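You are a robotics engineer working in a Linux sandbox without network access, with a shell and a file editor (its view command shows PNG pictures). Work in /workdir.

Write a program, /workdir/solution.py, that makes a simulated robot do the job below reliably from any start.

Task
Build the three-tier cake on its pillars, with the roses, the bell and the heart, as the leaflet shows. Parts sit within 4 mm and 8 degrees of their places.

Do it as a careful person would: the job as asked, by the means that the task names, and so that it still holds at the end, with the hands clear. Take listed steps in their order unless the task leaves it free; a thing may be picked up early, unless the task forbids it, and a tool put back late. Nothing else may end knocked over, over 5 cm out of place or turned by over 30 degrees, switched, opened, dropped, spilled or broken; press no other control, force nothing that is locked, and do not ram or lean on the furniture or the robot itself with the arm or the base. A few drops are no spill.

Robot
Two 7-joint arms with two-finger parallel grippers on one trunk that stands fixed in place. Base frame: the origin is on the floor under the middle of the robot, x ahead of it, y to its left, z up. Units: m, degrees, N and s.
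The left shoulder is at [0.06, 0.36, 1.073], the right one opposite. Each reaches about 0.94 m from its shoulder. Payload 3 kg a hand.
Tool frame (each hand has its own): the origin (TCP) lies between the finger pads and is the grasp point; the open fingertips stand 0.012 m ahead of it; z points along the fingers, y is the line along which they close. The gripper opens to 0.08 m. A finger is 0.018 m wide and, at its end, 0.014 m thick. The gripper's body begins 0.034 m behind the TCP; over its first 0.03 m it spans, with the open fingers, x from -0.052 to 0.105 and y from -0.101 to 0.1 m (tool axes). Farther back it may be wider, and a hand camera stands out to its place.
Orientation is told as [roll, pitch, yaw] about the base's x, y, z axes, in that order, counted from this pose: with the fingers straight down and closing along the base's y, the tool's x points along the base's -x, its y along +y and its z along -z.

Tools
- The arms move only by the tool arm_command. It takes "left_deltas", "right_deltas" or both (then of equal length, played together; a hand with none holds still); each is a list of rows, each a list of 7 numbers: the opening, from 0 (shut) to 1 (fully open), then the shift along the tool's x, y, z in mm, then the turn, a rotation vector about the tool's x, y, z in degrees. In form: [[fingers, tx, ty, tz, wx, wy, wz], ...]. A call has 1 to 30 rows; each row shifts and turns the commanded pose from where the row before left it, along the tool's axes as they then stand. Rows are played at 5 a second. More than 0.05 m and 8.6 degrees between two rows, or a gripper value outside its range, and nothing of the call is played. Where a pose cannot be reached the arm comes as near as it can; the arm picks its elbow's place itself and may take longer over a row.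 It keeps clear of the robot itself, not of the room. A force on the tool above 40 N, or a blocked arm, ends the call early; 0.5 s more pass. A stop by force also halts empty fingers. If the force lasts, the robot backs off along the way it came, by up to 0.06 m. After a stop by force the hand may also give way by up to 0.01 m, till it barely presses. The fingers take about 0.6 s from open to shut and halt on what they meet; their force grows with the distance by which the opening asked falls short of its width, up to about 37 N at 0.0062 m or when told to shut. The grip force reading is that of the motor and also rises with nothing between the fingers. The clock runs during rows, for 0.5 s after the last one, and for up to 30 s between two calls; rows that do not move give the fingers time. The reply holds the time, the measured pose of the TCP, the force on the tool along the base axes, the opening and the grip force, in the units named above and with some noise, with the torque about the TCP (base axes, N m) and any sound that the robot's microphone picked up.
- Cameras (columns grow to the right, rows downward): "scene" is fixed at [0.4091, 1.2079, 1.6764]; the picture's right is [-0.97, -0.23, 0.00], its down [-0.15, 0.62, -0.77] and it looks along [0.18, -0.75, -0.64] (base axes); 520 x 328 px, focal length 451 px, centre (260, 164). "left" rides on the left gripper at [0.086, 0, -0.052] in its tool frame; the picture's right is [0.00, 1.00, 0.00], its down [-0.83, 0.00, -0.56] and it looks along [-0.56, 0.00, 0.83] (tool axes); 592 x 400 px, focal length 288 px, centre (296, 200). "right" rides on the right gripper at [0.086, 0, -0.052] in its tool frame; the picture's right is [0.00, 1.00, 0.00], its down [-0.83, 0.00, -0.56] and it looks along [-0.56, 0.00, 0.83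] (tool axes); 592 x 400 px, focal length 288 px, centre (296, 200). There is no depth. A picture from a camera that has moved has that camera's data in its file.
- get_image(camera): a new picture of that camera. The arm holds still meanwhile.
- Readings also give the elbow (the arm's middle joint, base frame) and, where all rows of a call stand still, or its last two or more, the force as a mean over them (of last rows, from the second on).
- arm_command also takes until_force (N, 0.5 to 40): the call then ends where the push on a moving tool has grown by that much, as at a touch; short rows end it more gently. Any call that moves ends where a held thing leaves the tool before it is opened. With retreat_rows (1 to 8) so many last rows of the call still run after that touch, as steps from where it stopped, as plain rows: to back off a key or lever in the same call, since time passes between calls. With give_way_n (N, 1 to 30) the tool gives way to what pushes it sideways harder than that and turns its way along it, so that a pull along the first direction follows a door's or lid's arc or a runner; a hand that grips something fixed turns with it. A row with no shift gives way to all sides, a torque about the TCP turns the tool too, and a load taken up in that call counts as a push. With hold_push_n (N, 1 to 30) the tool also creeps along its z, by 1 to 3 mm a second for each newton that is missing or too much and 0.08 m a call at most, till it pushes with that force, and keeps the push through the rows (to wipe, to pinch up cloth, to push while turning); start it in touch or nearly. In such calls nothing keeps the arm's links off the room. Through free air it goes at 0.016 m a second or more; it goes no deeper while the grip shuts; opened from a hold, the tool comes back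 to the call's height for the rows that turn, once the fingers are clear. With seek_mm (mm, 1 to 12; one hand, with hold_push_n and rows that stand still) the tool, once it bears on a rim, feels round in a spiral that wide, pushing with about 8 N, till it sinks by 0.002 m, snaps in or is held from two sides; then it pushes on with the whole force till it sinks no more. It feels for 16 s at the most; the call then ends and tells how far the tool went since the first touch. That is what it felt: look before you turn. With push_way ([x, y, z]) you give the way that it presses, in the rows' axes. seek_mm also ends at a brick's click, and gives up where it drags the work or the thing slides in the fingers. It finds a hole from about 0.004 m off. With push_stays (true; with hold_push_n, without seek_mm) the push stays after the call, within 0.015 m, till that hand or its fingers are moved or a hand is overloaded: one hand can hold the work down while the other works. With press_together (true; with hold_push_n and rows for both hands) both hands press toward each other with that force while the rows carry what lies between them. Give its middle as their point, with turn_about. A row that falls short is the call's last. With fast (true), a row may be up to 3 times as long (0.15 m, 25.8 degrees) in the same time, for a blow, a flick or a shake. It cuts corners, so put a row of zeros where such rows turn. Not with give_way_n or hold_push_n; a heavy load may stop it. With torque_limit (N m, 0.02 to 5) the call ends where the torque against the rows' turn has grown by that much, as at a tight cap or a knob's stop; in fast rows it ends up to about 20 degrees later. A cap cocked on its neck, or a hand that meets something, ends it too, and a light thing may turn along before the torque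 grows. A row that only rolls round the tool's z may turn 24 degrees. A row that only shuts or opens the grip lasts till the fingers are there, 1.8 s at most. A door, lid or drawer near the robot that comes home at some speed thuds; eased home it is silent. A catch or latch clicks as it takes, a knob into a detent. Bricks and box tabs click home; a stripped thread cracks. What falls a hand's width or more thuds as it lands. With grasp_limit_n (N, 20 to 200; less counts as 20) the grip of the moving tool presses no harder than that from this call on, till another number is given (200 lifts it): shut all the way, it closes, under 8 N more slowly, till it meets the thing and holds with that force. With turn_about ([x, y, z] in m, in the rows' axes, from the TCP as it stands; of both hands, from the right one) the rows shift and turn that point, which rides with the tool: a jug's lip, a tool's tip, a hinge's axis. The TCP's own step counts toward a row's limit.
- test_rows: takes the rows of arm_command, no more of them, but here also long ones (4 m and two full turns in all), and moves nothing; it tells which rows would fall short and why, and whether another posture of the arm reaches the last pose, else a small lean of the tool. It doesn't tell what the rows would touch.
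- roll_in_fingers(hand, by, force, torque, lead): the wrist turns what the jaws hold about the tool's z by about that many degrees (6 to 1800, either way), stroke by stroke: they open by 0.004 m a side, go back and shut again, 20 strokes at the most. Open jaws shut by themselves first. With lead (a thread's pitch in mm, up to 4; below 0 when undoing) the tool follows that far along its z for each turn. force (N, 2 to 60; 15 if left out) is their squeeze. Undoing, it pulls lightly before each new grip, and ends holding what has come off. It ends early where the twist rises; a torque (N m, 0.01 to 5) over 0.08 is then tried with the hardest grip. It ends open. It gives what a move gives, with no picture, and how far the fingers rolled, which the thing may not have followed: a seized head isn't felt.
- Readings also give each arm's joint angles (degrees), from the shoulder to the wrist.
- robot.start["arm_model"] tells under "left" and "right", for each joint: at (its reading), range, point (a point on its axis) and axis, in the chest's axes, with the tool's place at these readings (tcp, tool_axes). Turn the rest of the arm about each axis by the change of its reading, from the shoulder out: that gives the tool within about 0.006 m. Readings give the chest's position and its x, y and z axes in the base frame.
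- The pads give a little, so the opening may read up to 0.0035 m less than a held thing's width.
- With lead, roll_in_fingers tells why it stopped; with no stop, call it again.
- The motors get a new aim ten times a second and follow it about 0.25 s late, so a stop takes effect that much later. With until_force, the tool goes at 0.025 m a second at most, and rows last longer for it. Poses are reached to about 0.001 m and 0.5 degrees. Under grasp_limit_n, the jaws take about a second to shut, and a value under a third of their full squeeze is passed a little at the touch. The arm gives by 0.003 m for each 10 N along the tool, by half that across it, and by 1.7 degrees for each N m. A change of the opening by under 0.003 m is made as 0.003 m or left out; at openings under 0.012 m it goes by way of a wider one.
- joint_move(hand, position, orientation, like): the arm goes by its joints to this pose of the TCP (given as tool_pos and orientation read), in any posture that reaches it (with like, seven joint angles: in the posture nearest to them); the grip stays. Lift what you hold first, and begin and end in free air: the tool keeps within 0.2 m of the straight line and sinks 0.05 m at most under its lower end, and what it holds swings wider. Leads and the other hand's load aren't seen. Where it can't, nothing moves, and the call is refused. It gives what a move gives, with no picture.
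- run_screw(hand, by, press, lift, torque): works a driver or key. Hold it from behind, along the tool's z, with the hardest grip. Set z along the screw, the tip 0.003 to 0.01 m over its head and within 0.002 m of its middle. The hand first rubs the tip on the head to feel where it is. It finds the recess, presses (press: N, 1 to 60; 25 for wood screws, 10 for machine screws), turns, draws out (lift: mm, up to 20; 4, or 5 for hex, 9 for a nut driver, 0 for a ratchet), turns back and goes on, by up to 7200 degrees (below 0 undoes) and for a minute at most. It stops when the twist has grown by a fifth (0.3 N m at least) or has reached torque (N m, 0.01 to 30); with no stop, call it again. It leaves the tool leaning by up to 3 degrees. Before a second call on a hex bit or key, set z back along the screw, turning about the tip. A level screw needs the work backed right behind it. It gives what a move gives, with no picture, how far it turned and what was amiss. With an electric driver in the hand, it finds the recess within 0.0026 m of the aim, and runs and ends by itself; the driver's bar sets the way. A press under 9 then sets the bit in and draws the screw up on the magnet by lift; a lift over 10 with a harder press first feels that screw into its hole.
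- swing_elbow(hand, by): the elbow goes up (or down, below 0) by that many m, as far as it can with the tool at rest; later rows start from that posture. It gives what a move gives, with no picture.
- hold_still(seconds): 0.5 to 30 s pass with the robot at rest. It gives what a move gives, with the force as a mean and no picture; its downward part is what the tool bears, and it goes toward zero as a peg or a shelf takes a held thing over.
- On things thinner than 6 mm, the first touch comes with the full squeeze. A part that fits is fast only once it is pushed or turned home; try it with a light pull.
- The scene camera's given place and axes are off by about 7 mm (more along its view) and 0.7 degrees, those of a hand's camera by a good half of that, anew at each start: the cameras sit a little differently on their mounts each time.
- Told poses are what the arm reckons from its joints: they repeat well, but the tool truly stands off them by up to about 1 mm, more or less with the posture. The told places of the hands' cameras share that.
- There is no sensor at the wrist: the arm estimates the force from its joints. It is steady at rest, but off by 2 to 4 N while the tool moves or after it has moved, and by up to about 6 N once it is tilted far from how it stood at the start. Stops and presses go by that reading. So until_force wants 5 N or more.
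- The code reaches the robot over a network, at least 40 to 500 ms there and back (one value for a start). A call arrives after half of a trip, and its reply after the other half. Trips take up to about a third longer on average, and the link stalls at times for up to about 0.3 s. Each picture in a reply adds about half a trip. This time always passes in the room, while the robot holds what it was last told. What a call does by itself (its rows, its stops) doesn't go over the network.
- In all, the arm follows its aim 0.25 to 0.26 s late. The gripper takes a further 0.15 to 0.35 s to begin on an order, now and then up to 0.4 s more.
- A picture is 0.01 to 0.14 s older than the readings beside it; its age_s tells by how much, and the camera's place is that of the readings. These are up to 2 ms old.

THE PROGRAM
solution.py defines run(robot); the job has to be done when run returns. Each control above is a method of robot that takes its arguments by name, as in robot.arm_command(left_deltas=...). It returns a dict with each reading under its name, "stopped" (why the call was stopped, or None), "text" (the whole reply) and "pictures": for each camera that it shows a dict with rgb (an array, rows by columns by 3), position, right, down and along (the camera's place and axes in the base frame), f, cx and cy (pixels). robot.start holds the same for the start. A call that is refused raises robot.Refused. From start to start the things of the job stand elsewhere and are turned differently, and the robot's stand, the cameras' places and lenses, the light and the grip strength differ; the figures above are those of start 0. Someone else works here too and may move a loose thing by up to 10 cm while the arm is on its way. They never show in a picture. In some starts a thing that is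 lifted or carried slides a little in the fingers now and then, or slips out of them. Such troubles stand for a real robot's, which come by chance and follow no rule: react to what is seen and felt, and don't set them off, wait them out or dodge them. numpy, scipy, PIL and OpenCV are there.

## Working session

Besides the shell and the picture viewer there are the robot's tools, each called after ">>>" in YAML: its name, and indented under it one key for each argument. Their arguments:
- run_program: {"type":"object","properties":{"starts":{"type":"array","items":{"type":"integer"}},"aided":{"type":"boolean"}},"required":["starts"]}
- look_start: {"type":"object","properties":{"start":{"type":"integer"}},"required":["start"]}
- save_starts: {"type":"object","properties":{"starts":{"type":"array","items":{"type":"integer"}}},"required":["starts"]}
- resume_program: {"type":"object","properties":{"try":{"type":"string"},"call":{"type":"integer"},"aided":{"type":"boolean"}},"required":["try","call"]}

Start 0 reads:
clock: 0.0
left_tool_pos: [0.6154, 0.2536, 1.006]
left_orientation: [0.0, 0.1, 0.0]
left_force: [0.0, 0.0, 0.0]
left_wrist_torque: [0.0, 0.0, 0.0]
left_width: 0.0799
left_grasp_force: 0.1
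left_joint angles: [6.3, 7.1, 4.6, 119.7, -0.7, 53.4, 11.4]
left_elbow: [0.1791, 0.34, 1.3769]
right_tool_pos: [0.4878, -0.2616, 1.0858]
right_orientation: [0.0, 0.0, 0.0]
right_force: [0.0, 0.0, 0.0]
right_wrist_torque: [0.0, 0.0, 0.0]
right_width: 0.0799
right_grasp_force: 0.1
right_joint angles: [5.6, -19.5, 6.9, 137.0, 2.6, 62.4, 10.9]
right_elbow: [0.031, -0.353, 1.3979]
chest position: [0.0002, -0.0, 1.0729]
chest axes: [[1.0, -0.0002, 0.0], [0.0002, 1.0, 0.0], [0.0, 0.0, 1.0]]
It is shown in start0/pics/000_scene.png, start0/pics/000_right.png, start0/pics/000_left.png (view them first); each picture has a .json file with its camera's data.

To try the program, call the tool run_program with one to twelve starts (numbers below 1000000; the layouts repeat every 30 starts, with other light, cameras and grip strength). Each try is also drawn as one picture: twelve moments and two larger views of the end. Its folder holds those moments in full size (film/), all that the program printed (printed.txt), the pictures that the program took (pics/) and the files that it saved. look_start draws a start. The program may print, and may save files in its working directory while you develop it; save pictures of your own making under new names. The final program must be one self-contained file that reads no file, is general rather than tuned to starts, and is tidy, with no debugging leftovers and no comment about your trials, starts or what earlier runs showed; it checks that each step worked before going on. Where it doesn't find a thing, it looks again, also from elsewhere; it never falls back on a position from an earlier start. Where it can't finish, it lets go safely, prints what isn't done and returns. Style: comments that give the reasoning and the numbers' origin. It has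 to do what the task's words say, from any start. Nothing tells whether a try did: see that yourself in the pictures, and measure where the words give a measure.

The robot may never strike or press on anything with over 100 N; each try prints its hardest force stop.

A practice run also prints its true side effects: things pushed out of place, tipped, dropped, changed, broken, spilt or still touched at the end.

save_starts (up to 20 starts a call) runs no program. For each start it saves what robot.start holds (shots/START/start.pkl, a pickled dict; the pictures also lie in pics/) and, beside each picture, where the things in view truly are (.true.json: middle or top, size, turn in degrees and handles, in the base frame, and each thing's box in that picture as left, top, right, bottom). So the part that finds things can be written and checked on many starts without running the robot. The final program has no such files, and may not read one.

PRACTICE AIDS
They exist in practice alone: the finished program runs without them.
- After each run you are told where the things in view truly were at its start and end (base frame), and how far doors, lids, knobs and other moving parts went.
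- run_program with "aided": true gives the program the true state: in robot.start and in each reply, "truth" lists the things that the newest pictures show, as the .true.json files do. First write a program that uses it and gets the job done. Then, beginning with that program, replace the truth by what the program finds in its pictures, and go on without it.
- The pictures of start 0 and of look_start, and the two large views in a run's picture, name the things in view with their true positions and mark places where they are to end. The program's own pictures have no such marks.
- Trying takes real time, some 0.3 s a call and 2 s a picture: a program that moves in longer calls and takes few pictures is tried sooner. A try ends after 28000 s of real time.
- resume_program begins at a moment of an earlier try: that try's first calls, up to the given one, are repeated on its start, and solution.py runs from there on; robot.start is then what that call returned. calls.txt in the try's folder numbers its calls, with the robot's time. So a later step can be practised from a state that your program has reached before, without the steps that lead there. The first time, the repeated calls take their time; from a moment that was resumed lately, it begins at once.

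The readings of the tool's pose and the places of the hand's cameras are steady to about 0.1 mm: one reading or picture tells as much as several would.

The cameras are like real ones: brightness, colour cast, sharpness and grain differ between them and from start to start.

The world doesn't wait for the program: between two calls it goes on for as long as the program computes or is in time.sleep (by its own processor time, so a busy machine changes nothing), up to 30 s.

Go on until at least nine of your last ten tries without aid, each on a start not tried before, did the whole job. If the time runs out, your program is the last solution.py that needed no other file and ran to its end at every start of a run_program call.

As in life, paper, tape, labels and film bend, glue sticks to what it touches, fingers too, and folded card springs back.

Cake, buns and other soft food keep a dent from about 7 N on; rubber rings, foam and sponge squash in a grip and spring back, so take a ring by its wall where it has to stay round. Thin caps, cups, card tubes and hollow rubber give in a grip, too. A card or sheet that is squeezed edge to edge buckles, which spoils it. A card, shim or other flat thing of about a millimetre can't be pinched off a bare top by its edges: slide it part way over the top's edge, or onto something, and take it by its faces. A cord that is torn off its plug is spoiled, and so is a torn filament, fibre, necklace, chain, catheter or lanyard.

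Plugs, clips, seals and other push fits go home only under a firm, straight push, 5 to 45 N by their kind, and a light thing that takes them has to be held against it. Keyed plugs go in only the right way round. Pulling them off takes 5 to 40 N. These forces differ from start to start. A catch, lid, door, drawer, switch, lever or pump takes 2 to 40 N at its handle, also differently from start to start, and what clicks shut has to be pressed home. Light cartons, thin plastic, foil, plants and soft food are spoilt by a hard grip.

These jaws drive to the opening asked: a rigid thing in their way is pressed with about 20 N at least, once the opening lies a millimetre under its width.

```bash
cd /workdir; ls -laR . | head -50; cat start0/pics/*.json; nproc; free -g; python3 -V; pip list 2>/dev/null
```

```text
.:
total 16
drwxr-xr-x  4 agent agent 4096 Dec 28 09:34 .
drwxr-xr-x 22 root  root  4096 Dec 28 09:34 ..
drwxr-xr-x  2 agent agent 4096 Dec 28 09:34 pics
drwxr-xr-x  3 agent agent 4096 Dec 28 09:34 start0

./pics:
total 8
drwxr-xr-x 2 agent agent 4096 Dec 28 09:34 .
drwxr-xr-x 4 agent agent 4096 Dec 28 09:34 ..

./start0:
total 12
drwxr-xr-x 3 agent agent 4096 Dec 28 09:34 .
drwxr-xr-x 4 agent agent 4096 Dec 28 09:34 ..
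drwxr-xr-x 2 agent agent 4096 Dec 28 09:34 pics

./start0/pics:
total 900
drwxr-xr-x 2 agent agent   4096 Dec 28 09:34 .
drwxr-xr-x 3 agent agent   4096 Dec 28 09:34 ..
-rw-r--r-- 1 agent agent    195 Jan  1  1970 000_left.json
-rw-r--r-- 1 agent agent 316705 Jan  1  1970 000_left.png
-rw-r--r-- 1 agent agent    197 Jan  1  1970 000_right.json
-rw-r--r-- 1 agent agent 320671 Jan  1  1970 000_right.png
-rw-r--r-- 1 agent agent    198 Jan  1  1970 000_scene.json
-rw-r--r-- 1 agent agent 254974 Jan  1  1970 000_scene.png
{"position": [0.5286, 0.2536, 1.0581], "right": [0.0011, 1.0, -0.0006], "down": [0.8278, -0.0006, 0.561], "along": [0.561, -0.0012, -0.8278], "f": 288.3, "cx": 296.0, "cy": 200.0, "age_s": 0.089}{"position": [0.4019, -0.2613, 1.1374], "right": [0.0013, 1.0, -0.0021], "down": [0.8276, 0.0001, 0.5613], "along": [0.5613, -0.0024, -0.8276], "f": 288.3, "cx": 296.0, "cy": 200.0, "age_s": 0.087}{"position": [0.4091, 1.2079, 1.6764], "right": [-0.973, -0.2308, 0.0], "down": [-0.1482, 0.6249, -0.7665], "along": [0.1769, -0.7458, -0.6423], "f": 450.6, "cx": 260.0, "cy": 164.0, "age_s": 0.105}2
               total        used        free      shared  buff/cache   available
Mem:               3           0           3           0           0           3
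Swap:              0           0           0
Python 3.13.15
```

View /workdir/start0/pics/000_scene.png

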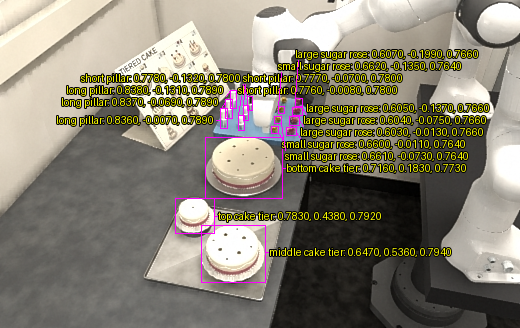

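View /workdir/start0/pics/000_right.png

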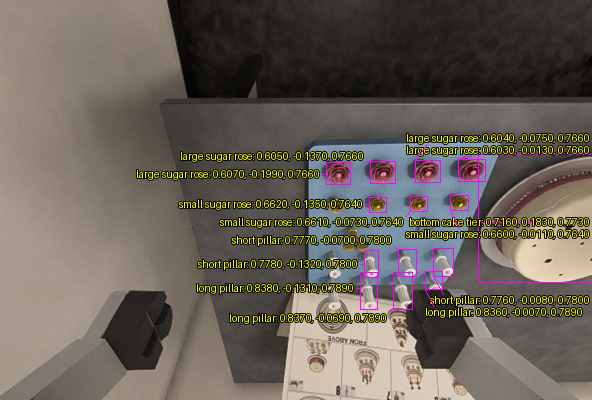

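View /workdir/start0/pics/000_left.png

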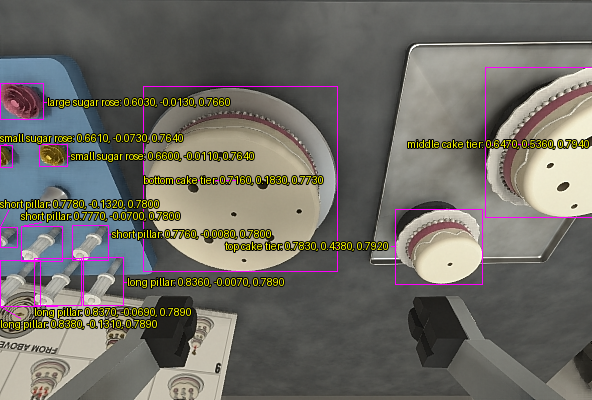

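>>> save_starts:
  starts: [0,1,2,3,4,5,6,7,8,9,10,11,12,13,14,15,16,17,18,19]

```text
shots/0: start.pkl, pics/000_scene.true.json, pics/000_right.true.json, pics/000_left.true.json
shots/1: start.pkl, pics/000_scene.true.json, pics/000_right.true.json, pics/000_left.true.json
shots/2: start.pkl, pics/000_scene.true.json, pics/000_right.true.json, pics/000_left.true.json
shots/3: start.pkl, pics/000_scene.true.json, pics/000_right.true.json, pics/000_left.true.json
shots/4: start.pkl, pics/000_scene.true.json, pics/000_right.true.json, pics/000_left.true.json
shots/5: start.pkl, pics/000_scene.true.json, pics/000_right.true.json, pics/000_left.true.json
shots/6: start.pkl, pics/000_scene.true.json, pics/000_right.true.json, pics/000_left.true.json
shots/7: start.pkl, pics/000_scene.true.json, pics/000_right.true.json, pics/000_left.true.json
shots/8: start.pkl, pics/000_scene.true.json, pics/000_right.true.json, pics/000_left.true.json
shots/9: start.pkl, pics/000_scene.true.json, pics/000_right.true.json, pics/000_left.true.json
shots/10: start.pkl, pics/000_scene.true.json, pics/000_right.true.json, pics/000_left.true.json
shots/11: start.pkl, pics/000_scene.true.json, pics/000_right.true.json, pics/000_left.true.json
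shots/12: start.pkl, pics/000_scene.true.json, pics/000_right.true.json, pics/000_left.true.json
shots/13: start.pkl, pics/000_scene.true.json, pics/000_right.true.json, pics/000_left.true.json
shots/14: start.pkl, pics/000_scene.true.json, pics/000_right.true.json, pics/000_left.true.json
shots/15: start.pkl, pics/000_scene.true.json, pics/000_right.true.json, pics/000_left.true.json
shots/16: start.pkl, pics/000_scene.true.json, pics/000_right.true.json, pics/000_left.true.json
shots/17: start.pkl, pics/000_scene.true.json, pics/000_right.true.json, pics/000_left.true.json
shots/18: start.pkl, pics/000_scene.true.json, pics/000_right.true.json, pics/000_left.true.json
shots/19: start.pkl, pics/000_scene.true.json, pics/000_right.true.json, pics/000_left.true.json
```

>>> save_starts:
  starts: [20,21,22,23,24,25,26,27,28,29]

```text
shots/20: start.pkl, pics/000_scene.true.json, pics/000_right.true.json, pics/000_left.true.json
shots/21: start.pkl, pics/000_scene.true.json, pics/000_right.true.json, pics/000_left.true.json
shots/22: start.pkl, pics/000_scene.true.json, pics/000_right.true.json, pics/000_left.true.json
shots/23: start.pkl, pics/000_scene.true.json, pics/000_right.true.json, pics/000_left.true.json
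shots/24: start.pkl, pics/000_scene.true.json, pics/000_right.true.json, pics/000_left.true.json
shots/25: start.pkl, pics/000_scene.true.json, pics/000_right.true.json, pics/000_left.true.json
shots/26: start.pkl, pics/000_scene.true.json, pics/000_right.true.json, pics/000_left.true.json
shots/27: start.pkl, pics/000_scene.true.json, pics/000_right.true.json, pics/000_left.true.json
shots/28: start.pkl, pics/000_scene.true.json, pics/000_right.true.json, pics/000_left.true.json
shots/29: start.pkl, pics/000_scene.true.json, pics/000_right.true.json, pics/000_left.true.json
```

```bash
cd /workdir; ls -R shots/0; cat shots/0/pics/000_scene.true.json; echo; cat shots/0/pics/000_right.true.json; python3 -c "
import pickle
s=pickle.load(open('shots/0/start.pkl','rb'))
for k,v in s.items():
    if k!='pictures': print(k, v)
print({c:{k:(v if k!='rgb' else v.shape) for k,v in p.items()} for c,p in s['pictures'].items()})
"; python3 -c "import numpy, scipy, cv2, PIL; print(numpy.__version__, scipy.__version__, cv2.__version__, PIL.__version__)"; python3 -c "import matplotlib"; python3 -c "import torch"; python3 -c "import sklearn"; which gcc g++ cc
```

```text
shots/0:
pics
start.pkl

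shots/0/pics:
000_left.json
000_left.png
000_left.true.json
000_right.json
000_right.png
000_right.true.json
000_scene.json
000_scene.png
000_scene.true.json
{"time_s": 0.0, "things": [{"name": "bottom cake tier", "centre": [0.716, 0.183, 0.773], "size": [0.24, 0.24, 0.067], "yaw": -87.0, "tilt": 0, "foot_top_z": [0.74, 0.807], "box": [205, 137, 282, 198]}, {"name": "middle cake tier", "centre": [0.647, 0.536, 0.794], "size": [0.156, 0.156, 0.053], "yaw": -89.0, "tilt": 0, "foot_top_z": [0.768, 0.821], "box": [201, 225, 265, 282]}, {"name": "top cake tier", "centre": [0.783, 0.438, 0.792], "size": [0.106, 0.106, 0.049], "yaw": -89.0, "tilt": 0, "foot_top_z": [0.768, 0.817], "box": [175, 198, 214, 233]}, {"name": "large sugar rose", "centre": [0.603, -0.013, 0.766], "size": [0.031, 0.031, 0.043], "yaw": -89.0, "tilt": 2, "foot_top_z": [0.743, 0.788], "box": [286, 127, 296, 135]}, {"name": "small sugar rose", "centre": [0.66, -0.011, 0.764], "size": [0.023, 0.023, 0.04], "yaw": -89.0, "tilt": 0, "foot_top_z": [0.744, 0.784], "box": [271, 126, 278, 133]}, {"name": "short pillar", "centre": [0.776, -0.008, 0.78], "size": [0.017, 0.017, 0.072], "yaw": -89.0, "tilt": 0, "foot_top_z": [0.744, 0.816], "box": [238, 115, 244, 130]}, {"name": "long pillar", "centre": [0.836, -0.007, 0.789], "size": [0.02, 0.02, 0.091], "yaw": -89.0, "tilt": 0, "foot_top_z": [0.744, 0.835], "box": [220, 108, 227, 128]}, {"name": "large sugar rose", "centre": [0.604, -0.075, 0.766], "size": [0.031, 0.031, 0.043], "yaw": -89.0, "tilt": 2, "foot_top_z": [0.743, 0.788], "box": [289, 116, 299, 125]}, {"name": "small sugar rose", "centre": [0.661, -0.073, 0.764], "size": [0.023, 0.023, 0.04], "yaw": -89.0, "tilt": 0, "foot_top_z": [0.744, 0.784], "box": [274, 116, 281, 123]}, {"name": "short pillar", "centre":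 [0.777, -0.07, 0.78], "size": [0.017, 0.017, 0.072], "yaw": -89.0, "tilt": 0, "foot_top_z": [0.744, 0.816], "box": [243, 105, 248, 120]}, {"name": "long pillar", "centre": [0.837, -0.069, 0.789], "size": [0.02, 0.02, 0.091], "yaw": -89.0, "tilt": 0, "foot_top_z": [0.744, 0.835], "box": [225, 99, 232, 118]}, {"name": "large sugar rose", "centre": [0.605, -0.137, 0.766], "size": [0.031, 0.031, 0.043], "yaw": -89.0, "tilt": 2, "foot_top_z": [0.743, 0.788], "box": [292, 107, 302, 115]}, {"name": "small sugar rose", "centre": [0.662, -0.135, 0.764], "size": [0.023, 0.023, 0.04], "yaw": -89.0, "tilt": 0, "foot_top_z": [0.744, 0.784], "box": [278, 106, 284, 113]}, {"name": "short pillar", "centre": [0.778, -0.132, 0.78], "size": [0.017, 0.017, 0.072], "yaw": -89.0, "tilt": 0, "foot_top_z": [0.744, 0.816], "box": [247, 96, 252, 110]}, {"name": "long pillar", "centre": [0.838, -0.131, 0.789], "size": [0.02, 0.02, 0.091], "yaw": -89.0, "tilt": 0, "foot_top_z": [0.744, 0.835], "box": [230, 90, 236, 108]}, {"name": "large sugar rose", "centre": [0.607, -0.199, 0.766], "size": [0.031, 0.031, 0.043], "yaw": -89.0, "tilt": 2, "foot_top_z": [0.743, 0.788], "box": [295, 98, 302, 106]}]}
{"time_s": 0.0, "things": [{"name": "bottom cake tier", "centre": [0.716, 0.183, 0.773], "size": [0.24, 0.24, 0.067], "yaw": -87.0, "tilt": 0, "foot_top_z": [0.74, 0.807], "box": [478, 154, 592, 282]}, {"name": "middle cake tier", "centre": [0.647, 0.536, 0.794], "size": [0.156, 0.156, 0.053], "yaw": -89.0, "tilt": 0, "foot_top_z": [0.768, 0.821]}, {"name": "top cake tier", "centre": [0.783, 0.438, 0.792], "size": [0.106, 0.106, 0.049], "yaw": -89.0, "tilt": 0, "foot_top_z": [0.768, 0.817]}, {"name": "large sugar rose", "centre": [0.603, -0.013, 0.766], "size": [0.031, 0.031, 0.043], "yaw": -89.0, "tilt":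 2, "foot_top_z": [0.743, 0.788], "box": [458, 159, 485, 181]}, {"name": "small sugar rose", "centre": [0.66, -0.011, 0.764], "size": [0.023, 0.023, 0.04], "yaw": -89.0, "tilt": 0, "foot_top_z": [0.744, 0.784], "box": [450, 195, 468, 210]}, {"name": "short pillar", "centre": [0.776, -0.008, 0.78], "size": [0.017, 0.017, 0.072], "yaw": -89.0, "tilt": 0, "foot_top_z": [0.744, 0.816], "box": [433, 248, 453, 276]}, {"name": "long pillar", "centre": [0.836, -0.007, 0.789], "size": [0.02, 0.02, 0.091], "yaw": -89.0, "tilt": 0, "foot_top_z": [0.744, 0.835], "box": [425, 271, 442, 289]}, {"name": "large sugar rose", "centre": [0.604, -0.075, 0.766], "size": [0.031, 0.031, 0.043], "yaw": -89.0, "tilt": 2, "foot_top_z": [0.743, 0.788], "box": [415, 160, 440, 182]}, {"name": "small sugar rose", "centre": [0.661, -0.073, 0.764], "size": [0.023, 0.023, 0.04], "yaw": -89.0, "tilt": 0, "foot_top_z": [0.744, 0.784], "box": [410, 196, 427, 211]}, {"name": "short pillar", "centre": [0.777, -0.07, 0.78], "size": [0.017, 0.017, 0.072], "yaw": -89.0, "tilt": 0, "foot_top_z": [0.744, 0.816], "box": [398, 249, 416, 276]}, {"name": "long pillar", "centre": [0.837, -0.069, 0.789], "size": [0.02, 0.02, 0.091], "yaw": -89.0, "tilt": 0, "foot_top_z": [0.744, 0.835], "box": [393, 272, 412, 309]}, {"name": "large sugar rose", "centre": [0.605, -0.137, 0.766], "size": [0.031, 0.031, 0.043], "yaw": -89.0, "tilt": 2, "foot_top_z": [0.743, 0.788], "box": [370, 161, 395, 183]}, {"name": "small sugar rose", "centre": [0.662, -0.135, 0.764], "size": [0.023, 0.023, 0.04], "yaw": -89.0, "tilt": 0, "foot_top_z": [0.744, 0.784], "box": [369, 197, 386, 212]}, {"name": "short pillar", "centre": [0.778, -0.132, 0.78], "size": [0.017, 0.017, 0.072], "yaw": -89.0, "tilt": 0, "foot_top_z": [0.744, 0.816], "box": [364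, 250, 378, 277]}, {"name": "long pillar", "centre": [0.838, -0.131, 0.789], "size": [0.02, 0.02, 0.091], "yaw": -89.0, "tilt": 0, "foot_top_z": [0.744, 0.835], "box": [360, 272, 377, 309]}, {"name": "large sugar rose", "centre": [0.607, -0.199, 0.766], "size": [0.031, 0.031, 0.043], "yaw": -89.0, "tilt": 2, "foot_top_z": [0.743, 0.788], "box": [326, 162, 350, 184]}]}stopped None
text clock: 0.0
left_tool_pos: [0.6154, 0.2536, 1.006]
left_orientation: [0.0, 0.1, 0.0]
left_force: [0.0, 0.0, 0.0]
left_wrist_torque: [0.0, 0.0, 0.0]
left_width: 0.0799
left_grasp_force: 0.1
left_joint angles: [6.3, 7.1, 4.6, 119.7, -0.7, 53.4, 11.4]
left_elbow: [0.1791, 0.34, 1.3769]
right_tool_pos: [0.4878, -0.2616, 1.0858]
right_orientation: [0.0, 0.0, 0.0]
right_force: [0.0, 0.0, 0.0]
right_wrist_torque: [0.0, 0.0, 0.0]
right_width: 0.0799
right_grasp_force: 0.1
right_joint angles: [5.6, -19.5, 6.9, 137.0, 2.6, 62.4, 10.9]
right_elbow: [0.031, -0.353, 1.3979]
chest position: [0.0002, -0.0, 1.0729]
chest axes: [[1.0, -0.0002, 0.0], [0.0002, 1.0, 0.0], [0.0, 0.0, 1.0]]
clock 0.0
left_tool_pos [0.6154, 0.2536, 1.006]
left_orientation [0.0, 0.1, 0.0]
left_force [0.0, 0.0, 0.0]
left_wrist_torque [0.0, 0.0, 0.0]
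left_width 0.0799
left_grasp_force 0.1
left_joint angles [6.3, 7.1, 4.6, 119.7, -0.7, 53.4, 11.4]
left_elbow [0.1791, 0.34, 1.3769]
right_tool_pos [0.4878, -0.2616, 1.0858]
right_orientation [0.0, 0.0, 0.0]
right_force [0.0, 0.0, 0.0]
right_wrist_torque [0.0, 0.0, 0.0]
right_width 0.0799
right_grasp_force 0.1
right_joint angles [5.6, -19.5, 6.9, 137.0, 2.6, 62.4, 10.9]
right_elbow [0.031, -0.353, 1.3979]
chest position [0.0002, -0.0, 1.0729]
chest axes [[1.0, -0.0002, 0.0], [0.0002, 1.0, 0.0], [0.0, 0.0, 1.0]]
arm_model {'left': {'at': [6.33, 7.05, 4.62, 119.67, -0.75, 53.37, 11.35], 'range': [[-164.0, 164.0], [-99.0, 99.0], [-164.0, 164.0], [6.0, 174.0], [-164.0, 164.0], [-33.0, 179.0], [-209.0, 119.0]], 'point': [[0.06, 0.36, 0.0], [0.06, 0.36, 0.0], [0.0986, 0.3557, 0.3136], [0.1789, 0.3401, 0.3035], [0.5294, 0.2709, 0.1402], [0.5294, 0.2709, 0.1402], [0.6155, 0.2536, 0.0331]], 'axis': [[0.0, 0.0, -1.0], [0.1103, 0.9939, 0.0], [-0.122, 0.0135, -0.9924], [0.1894, 0.9819, -0.0099], [-0.7862, 0.1576, 0.5976], [0.197, 0.9804, 0.0005], [0.0011, -0.0008, 1.0]], 'slides': [False, False, False, False, False, False, False], 'tcp': [0.6154, 0.2537, -0.0669], 'tool_axes': [[-1.0, 0.0002, 0.0011], [0.0002, 1.0, 0.0008], [-0.0011, 0.0008, -1.0]]}, 'right': {'at': [5.57, -19.53, 6.89, 137.04, 2.56, 62.43, 10.9], 'range': [[-164.0, 164.0], [-99.0, 99.0], [-164.0, 164.0], [6.0, 174.0], [-164.0, 164.0], [-33.0, 179.0], [-209.0, 119.0]], 'point': [[0.06, -0.36, 0.0], [0.06, -0.36, 0.0], [-0.0451, -0.3703, 0.2978], [0.0307, -0.3529, 0.3252], [0.4017, -0.2779, 0.2202], [0.4017, -0.2779, 0.2202], [0.488, -0.2614, 0.1132]], 'axis': [[0.0, 0.0, 1.0], [-0.0971, 0.9953, 0.0], [-0.3327, -0.0325, 0.9425], [-0.2089, 0.9771, -0.0401], [0.8702, 0.1671, -0.4635], [-0.1888, 0.982, -0.0005], [-0.0006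, -0.0007, -1.0]], 'slides': [False, False, False, False, False, False, False], 'tcp': [0.488, -0.2614, 0.0132], 'tool_axes': [[-1.0, 0.0002, 0.0006], [0.0002, 1.0, -0.0007], [-0.0006, -0.0007, -1.0]]}}
{'scene': {'position': array([0.4091, 1.2079, 1.6764]), 'right': array([-0.973 , -0.2308,  0.    ]), 'down': array([-0.1482,  0.6249, -0.7665]), 'along': array([ 0.1769, -0.7458, -0.6423]), 'f': 450.6, 'cx': 260.0, 'cy': 164.0, 'age_s': 0.105, 'rgb': (328, 520, 3)}, 'right': {'position': array([ 0.4019, -0.2613,  1.1374]), 'right': array([ 0.0013,  1.    , -0.0021]), 'down': array([8.276e-01, 1.000e-04, 5.613e-01]), 'along': array([ 0.5613, -0.0024, -0.8276]), 'f': 288.3, 'cx': 296.0, 'cy': 200.0, 'age_s': 0.087, 'rgb': (400, 592, 3)}, 'left': {'position': array([0.5286, 0.2536, 1.0581]), 'right': array([ 1.1e-03,  1.0e+00, -6.0e-04]), 'down': array([ 8.278e-01, -6.000e-04,  5.610e-01]), 'along': array([ 0.561 , -0.0012, -0.8278]), 'f': 288.3, 'cx': 296.0, 'cy': 200.0, 'age_s': 0.089, 'rgb': (400, 592, 3)}}
2.3.5 1.16.1 4.12.0 12.3.0Traceback (most recent call last):
  File "<string>", line 1, in <module>
    import matplotlib
ModuleNotFoundError: No module named 'matplotlib'
Traceback (most recent call last):
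  File "<string>", line 1, in <module>
    import torch
ModuleNotFoundError: No module named 'torch'
Traceback (most recent call last):
  File "<string>", line 1, in <module>
    import sklearn
ModuleNotFoundError: No module named 'sklearn'
which: no gcc in (/usr/local/sbin:/usr/local/bin:/usr/sbin:/usr/bin:/sbin:/bin)
which: no g++ in (/usr/local/sbin:/usr/local/bin:/usr/sbin:/usr/bin:/sbin:/bin)
which: no cc in (/usr/local/sbin:/usr/local/bin:/usr/sbin:/usr/bin:/sbin:/bin)
```

```bash
cd /workdir; mkdir -p v; cat > mont.py <<'E'
import sys, cv2, numpy as np
def montage(files, out, cols, scale=1.0, labels=None):
    ims=[cv2.imread(f) if isinstance(f,str) else f for f in files]
    ims=[cv2.resize(i,None,fx=scale,fy=scale,interpolation=cv2.INTER_CUBIC if scale>1 else cv2.INTER_AREA) for i in ims]
    h=max(i.shape[0] for i in ims); w=max(i.shape[1] for i in ims)
    rows=(len(ims)+cols-1)//cols
    M=np.zeros((rows*h,cols*w,3),np.uint8)
    for k,i in enumerate(ims):
        r,c=divmod(k,cols); M[r*h:r*h+i.shape[0],c*w:c*w+i.shape[1]]=i
        if labels: cv2.putText(M,str(labels[k]),(c*w+3,r*h+14),0,0.5,(0,255,255),1)
    cv2.imwrite(out,M)
if __name__=='__main__':
    montage(sys.argv[4:],sys.argv[1],int(sys.argv[2]),float(sys.argv[3]),[f.split('/')[-1][:-4] for f in sys.argv[4:]])
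E
python3 -c "
from mont import *
montage([f'shots/{i}/pics/000_scene.png' for i in range(12)],'v/a.png',3,1.0,list(range(12)))
montage([f'shots/0/pics/000_{c}.png' for c in ['scene','right','left']],'v/b.png',2,1.6)
"
```

```text
(no output)
```

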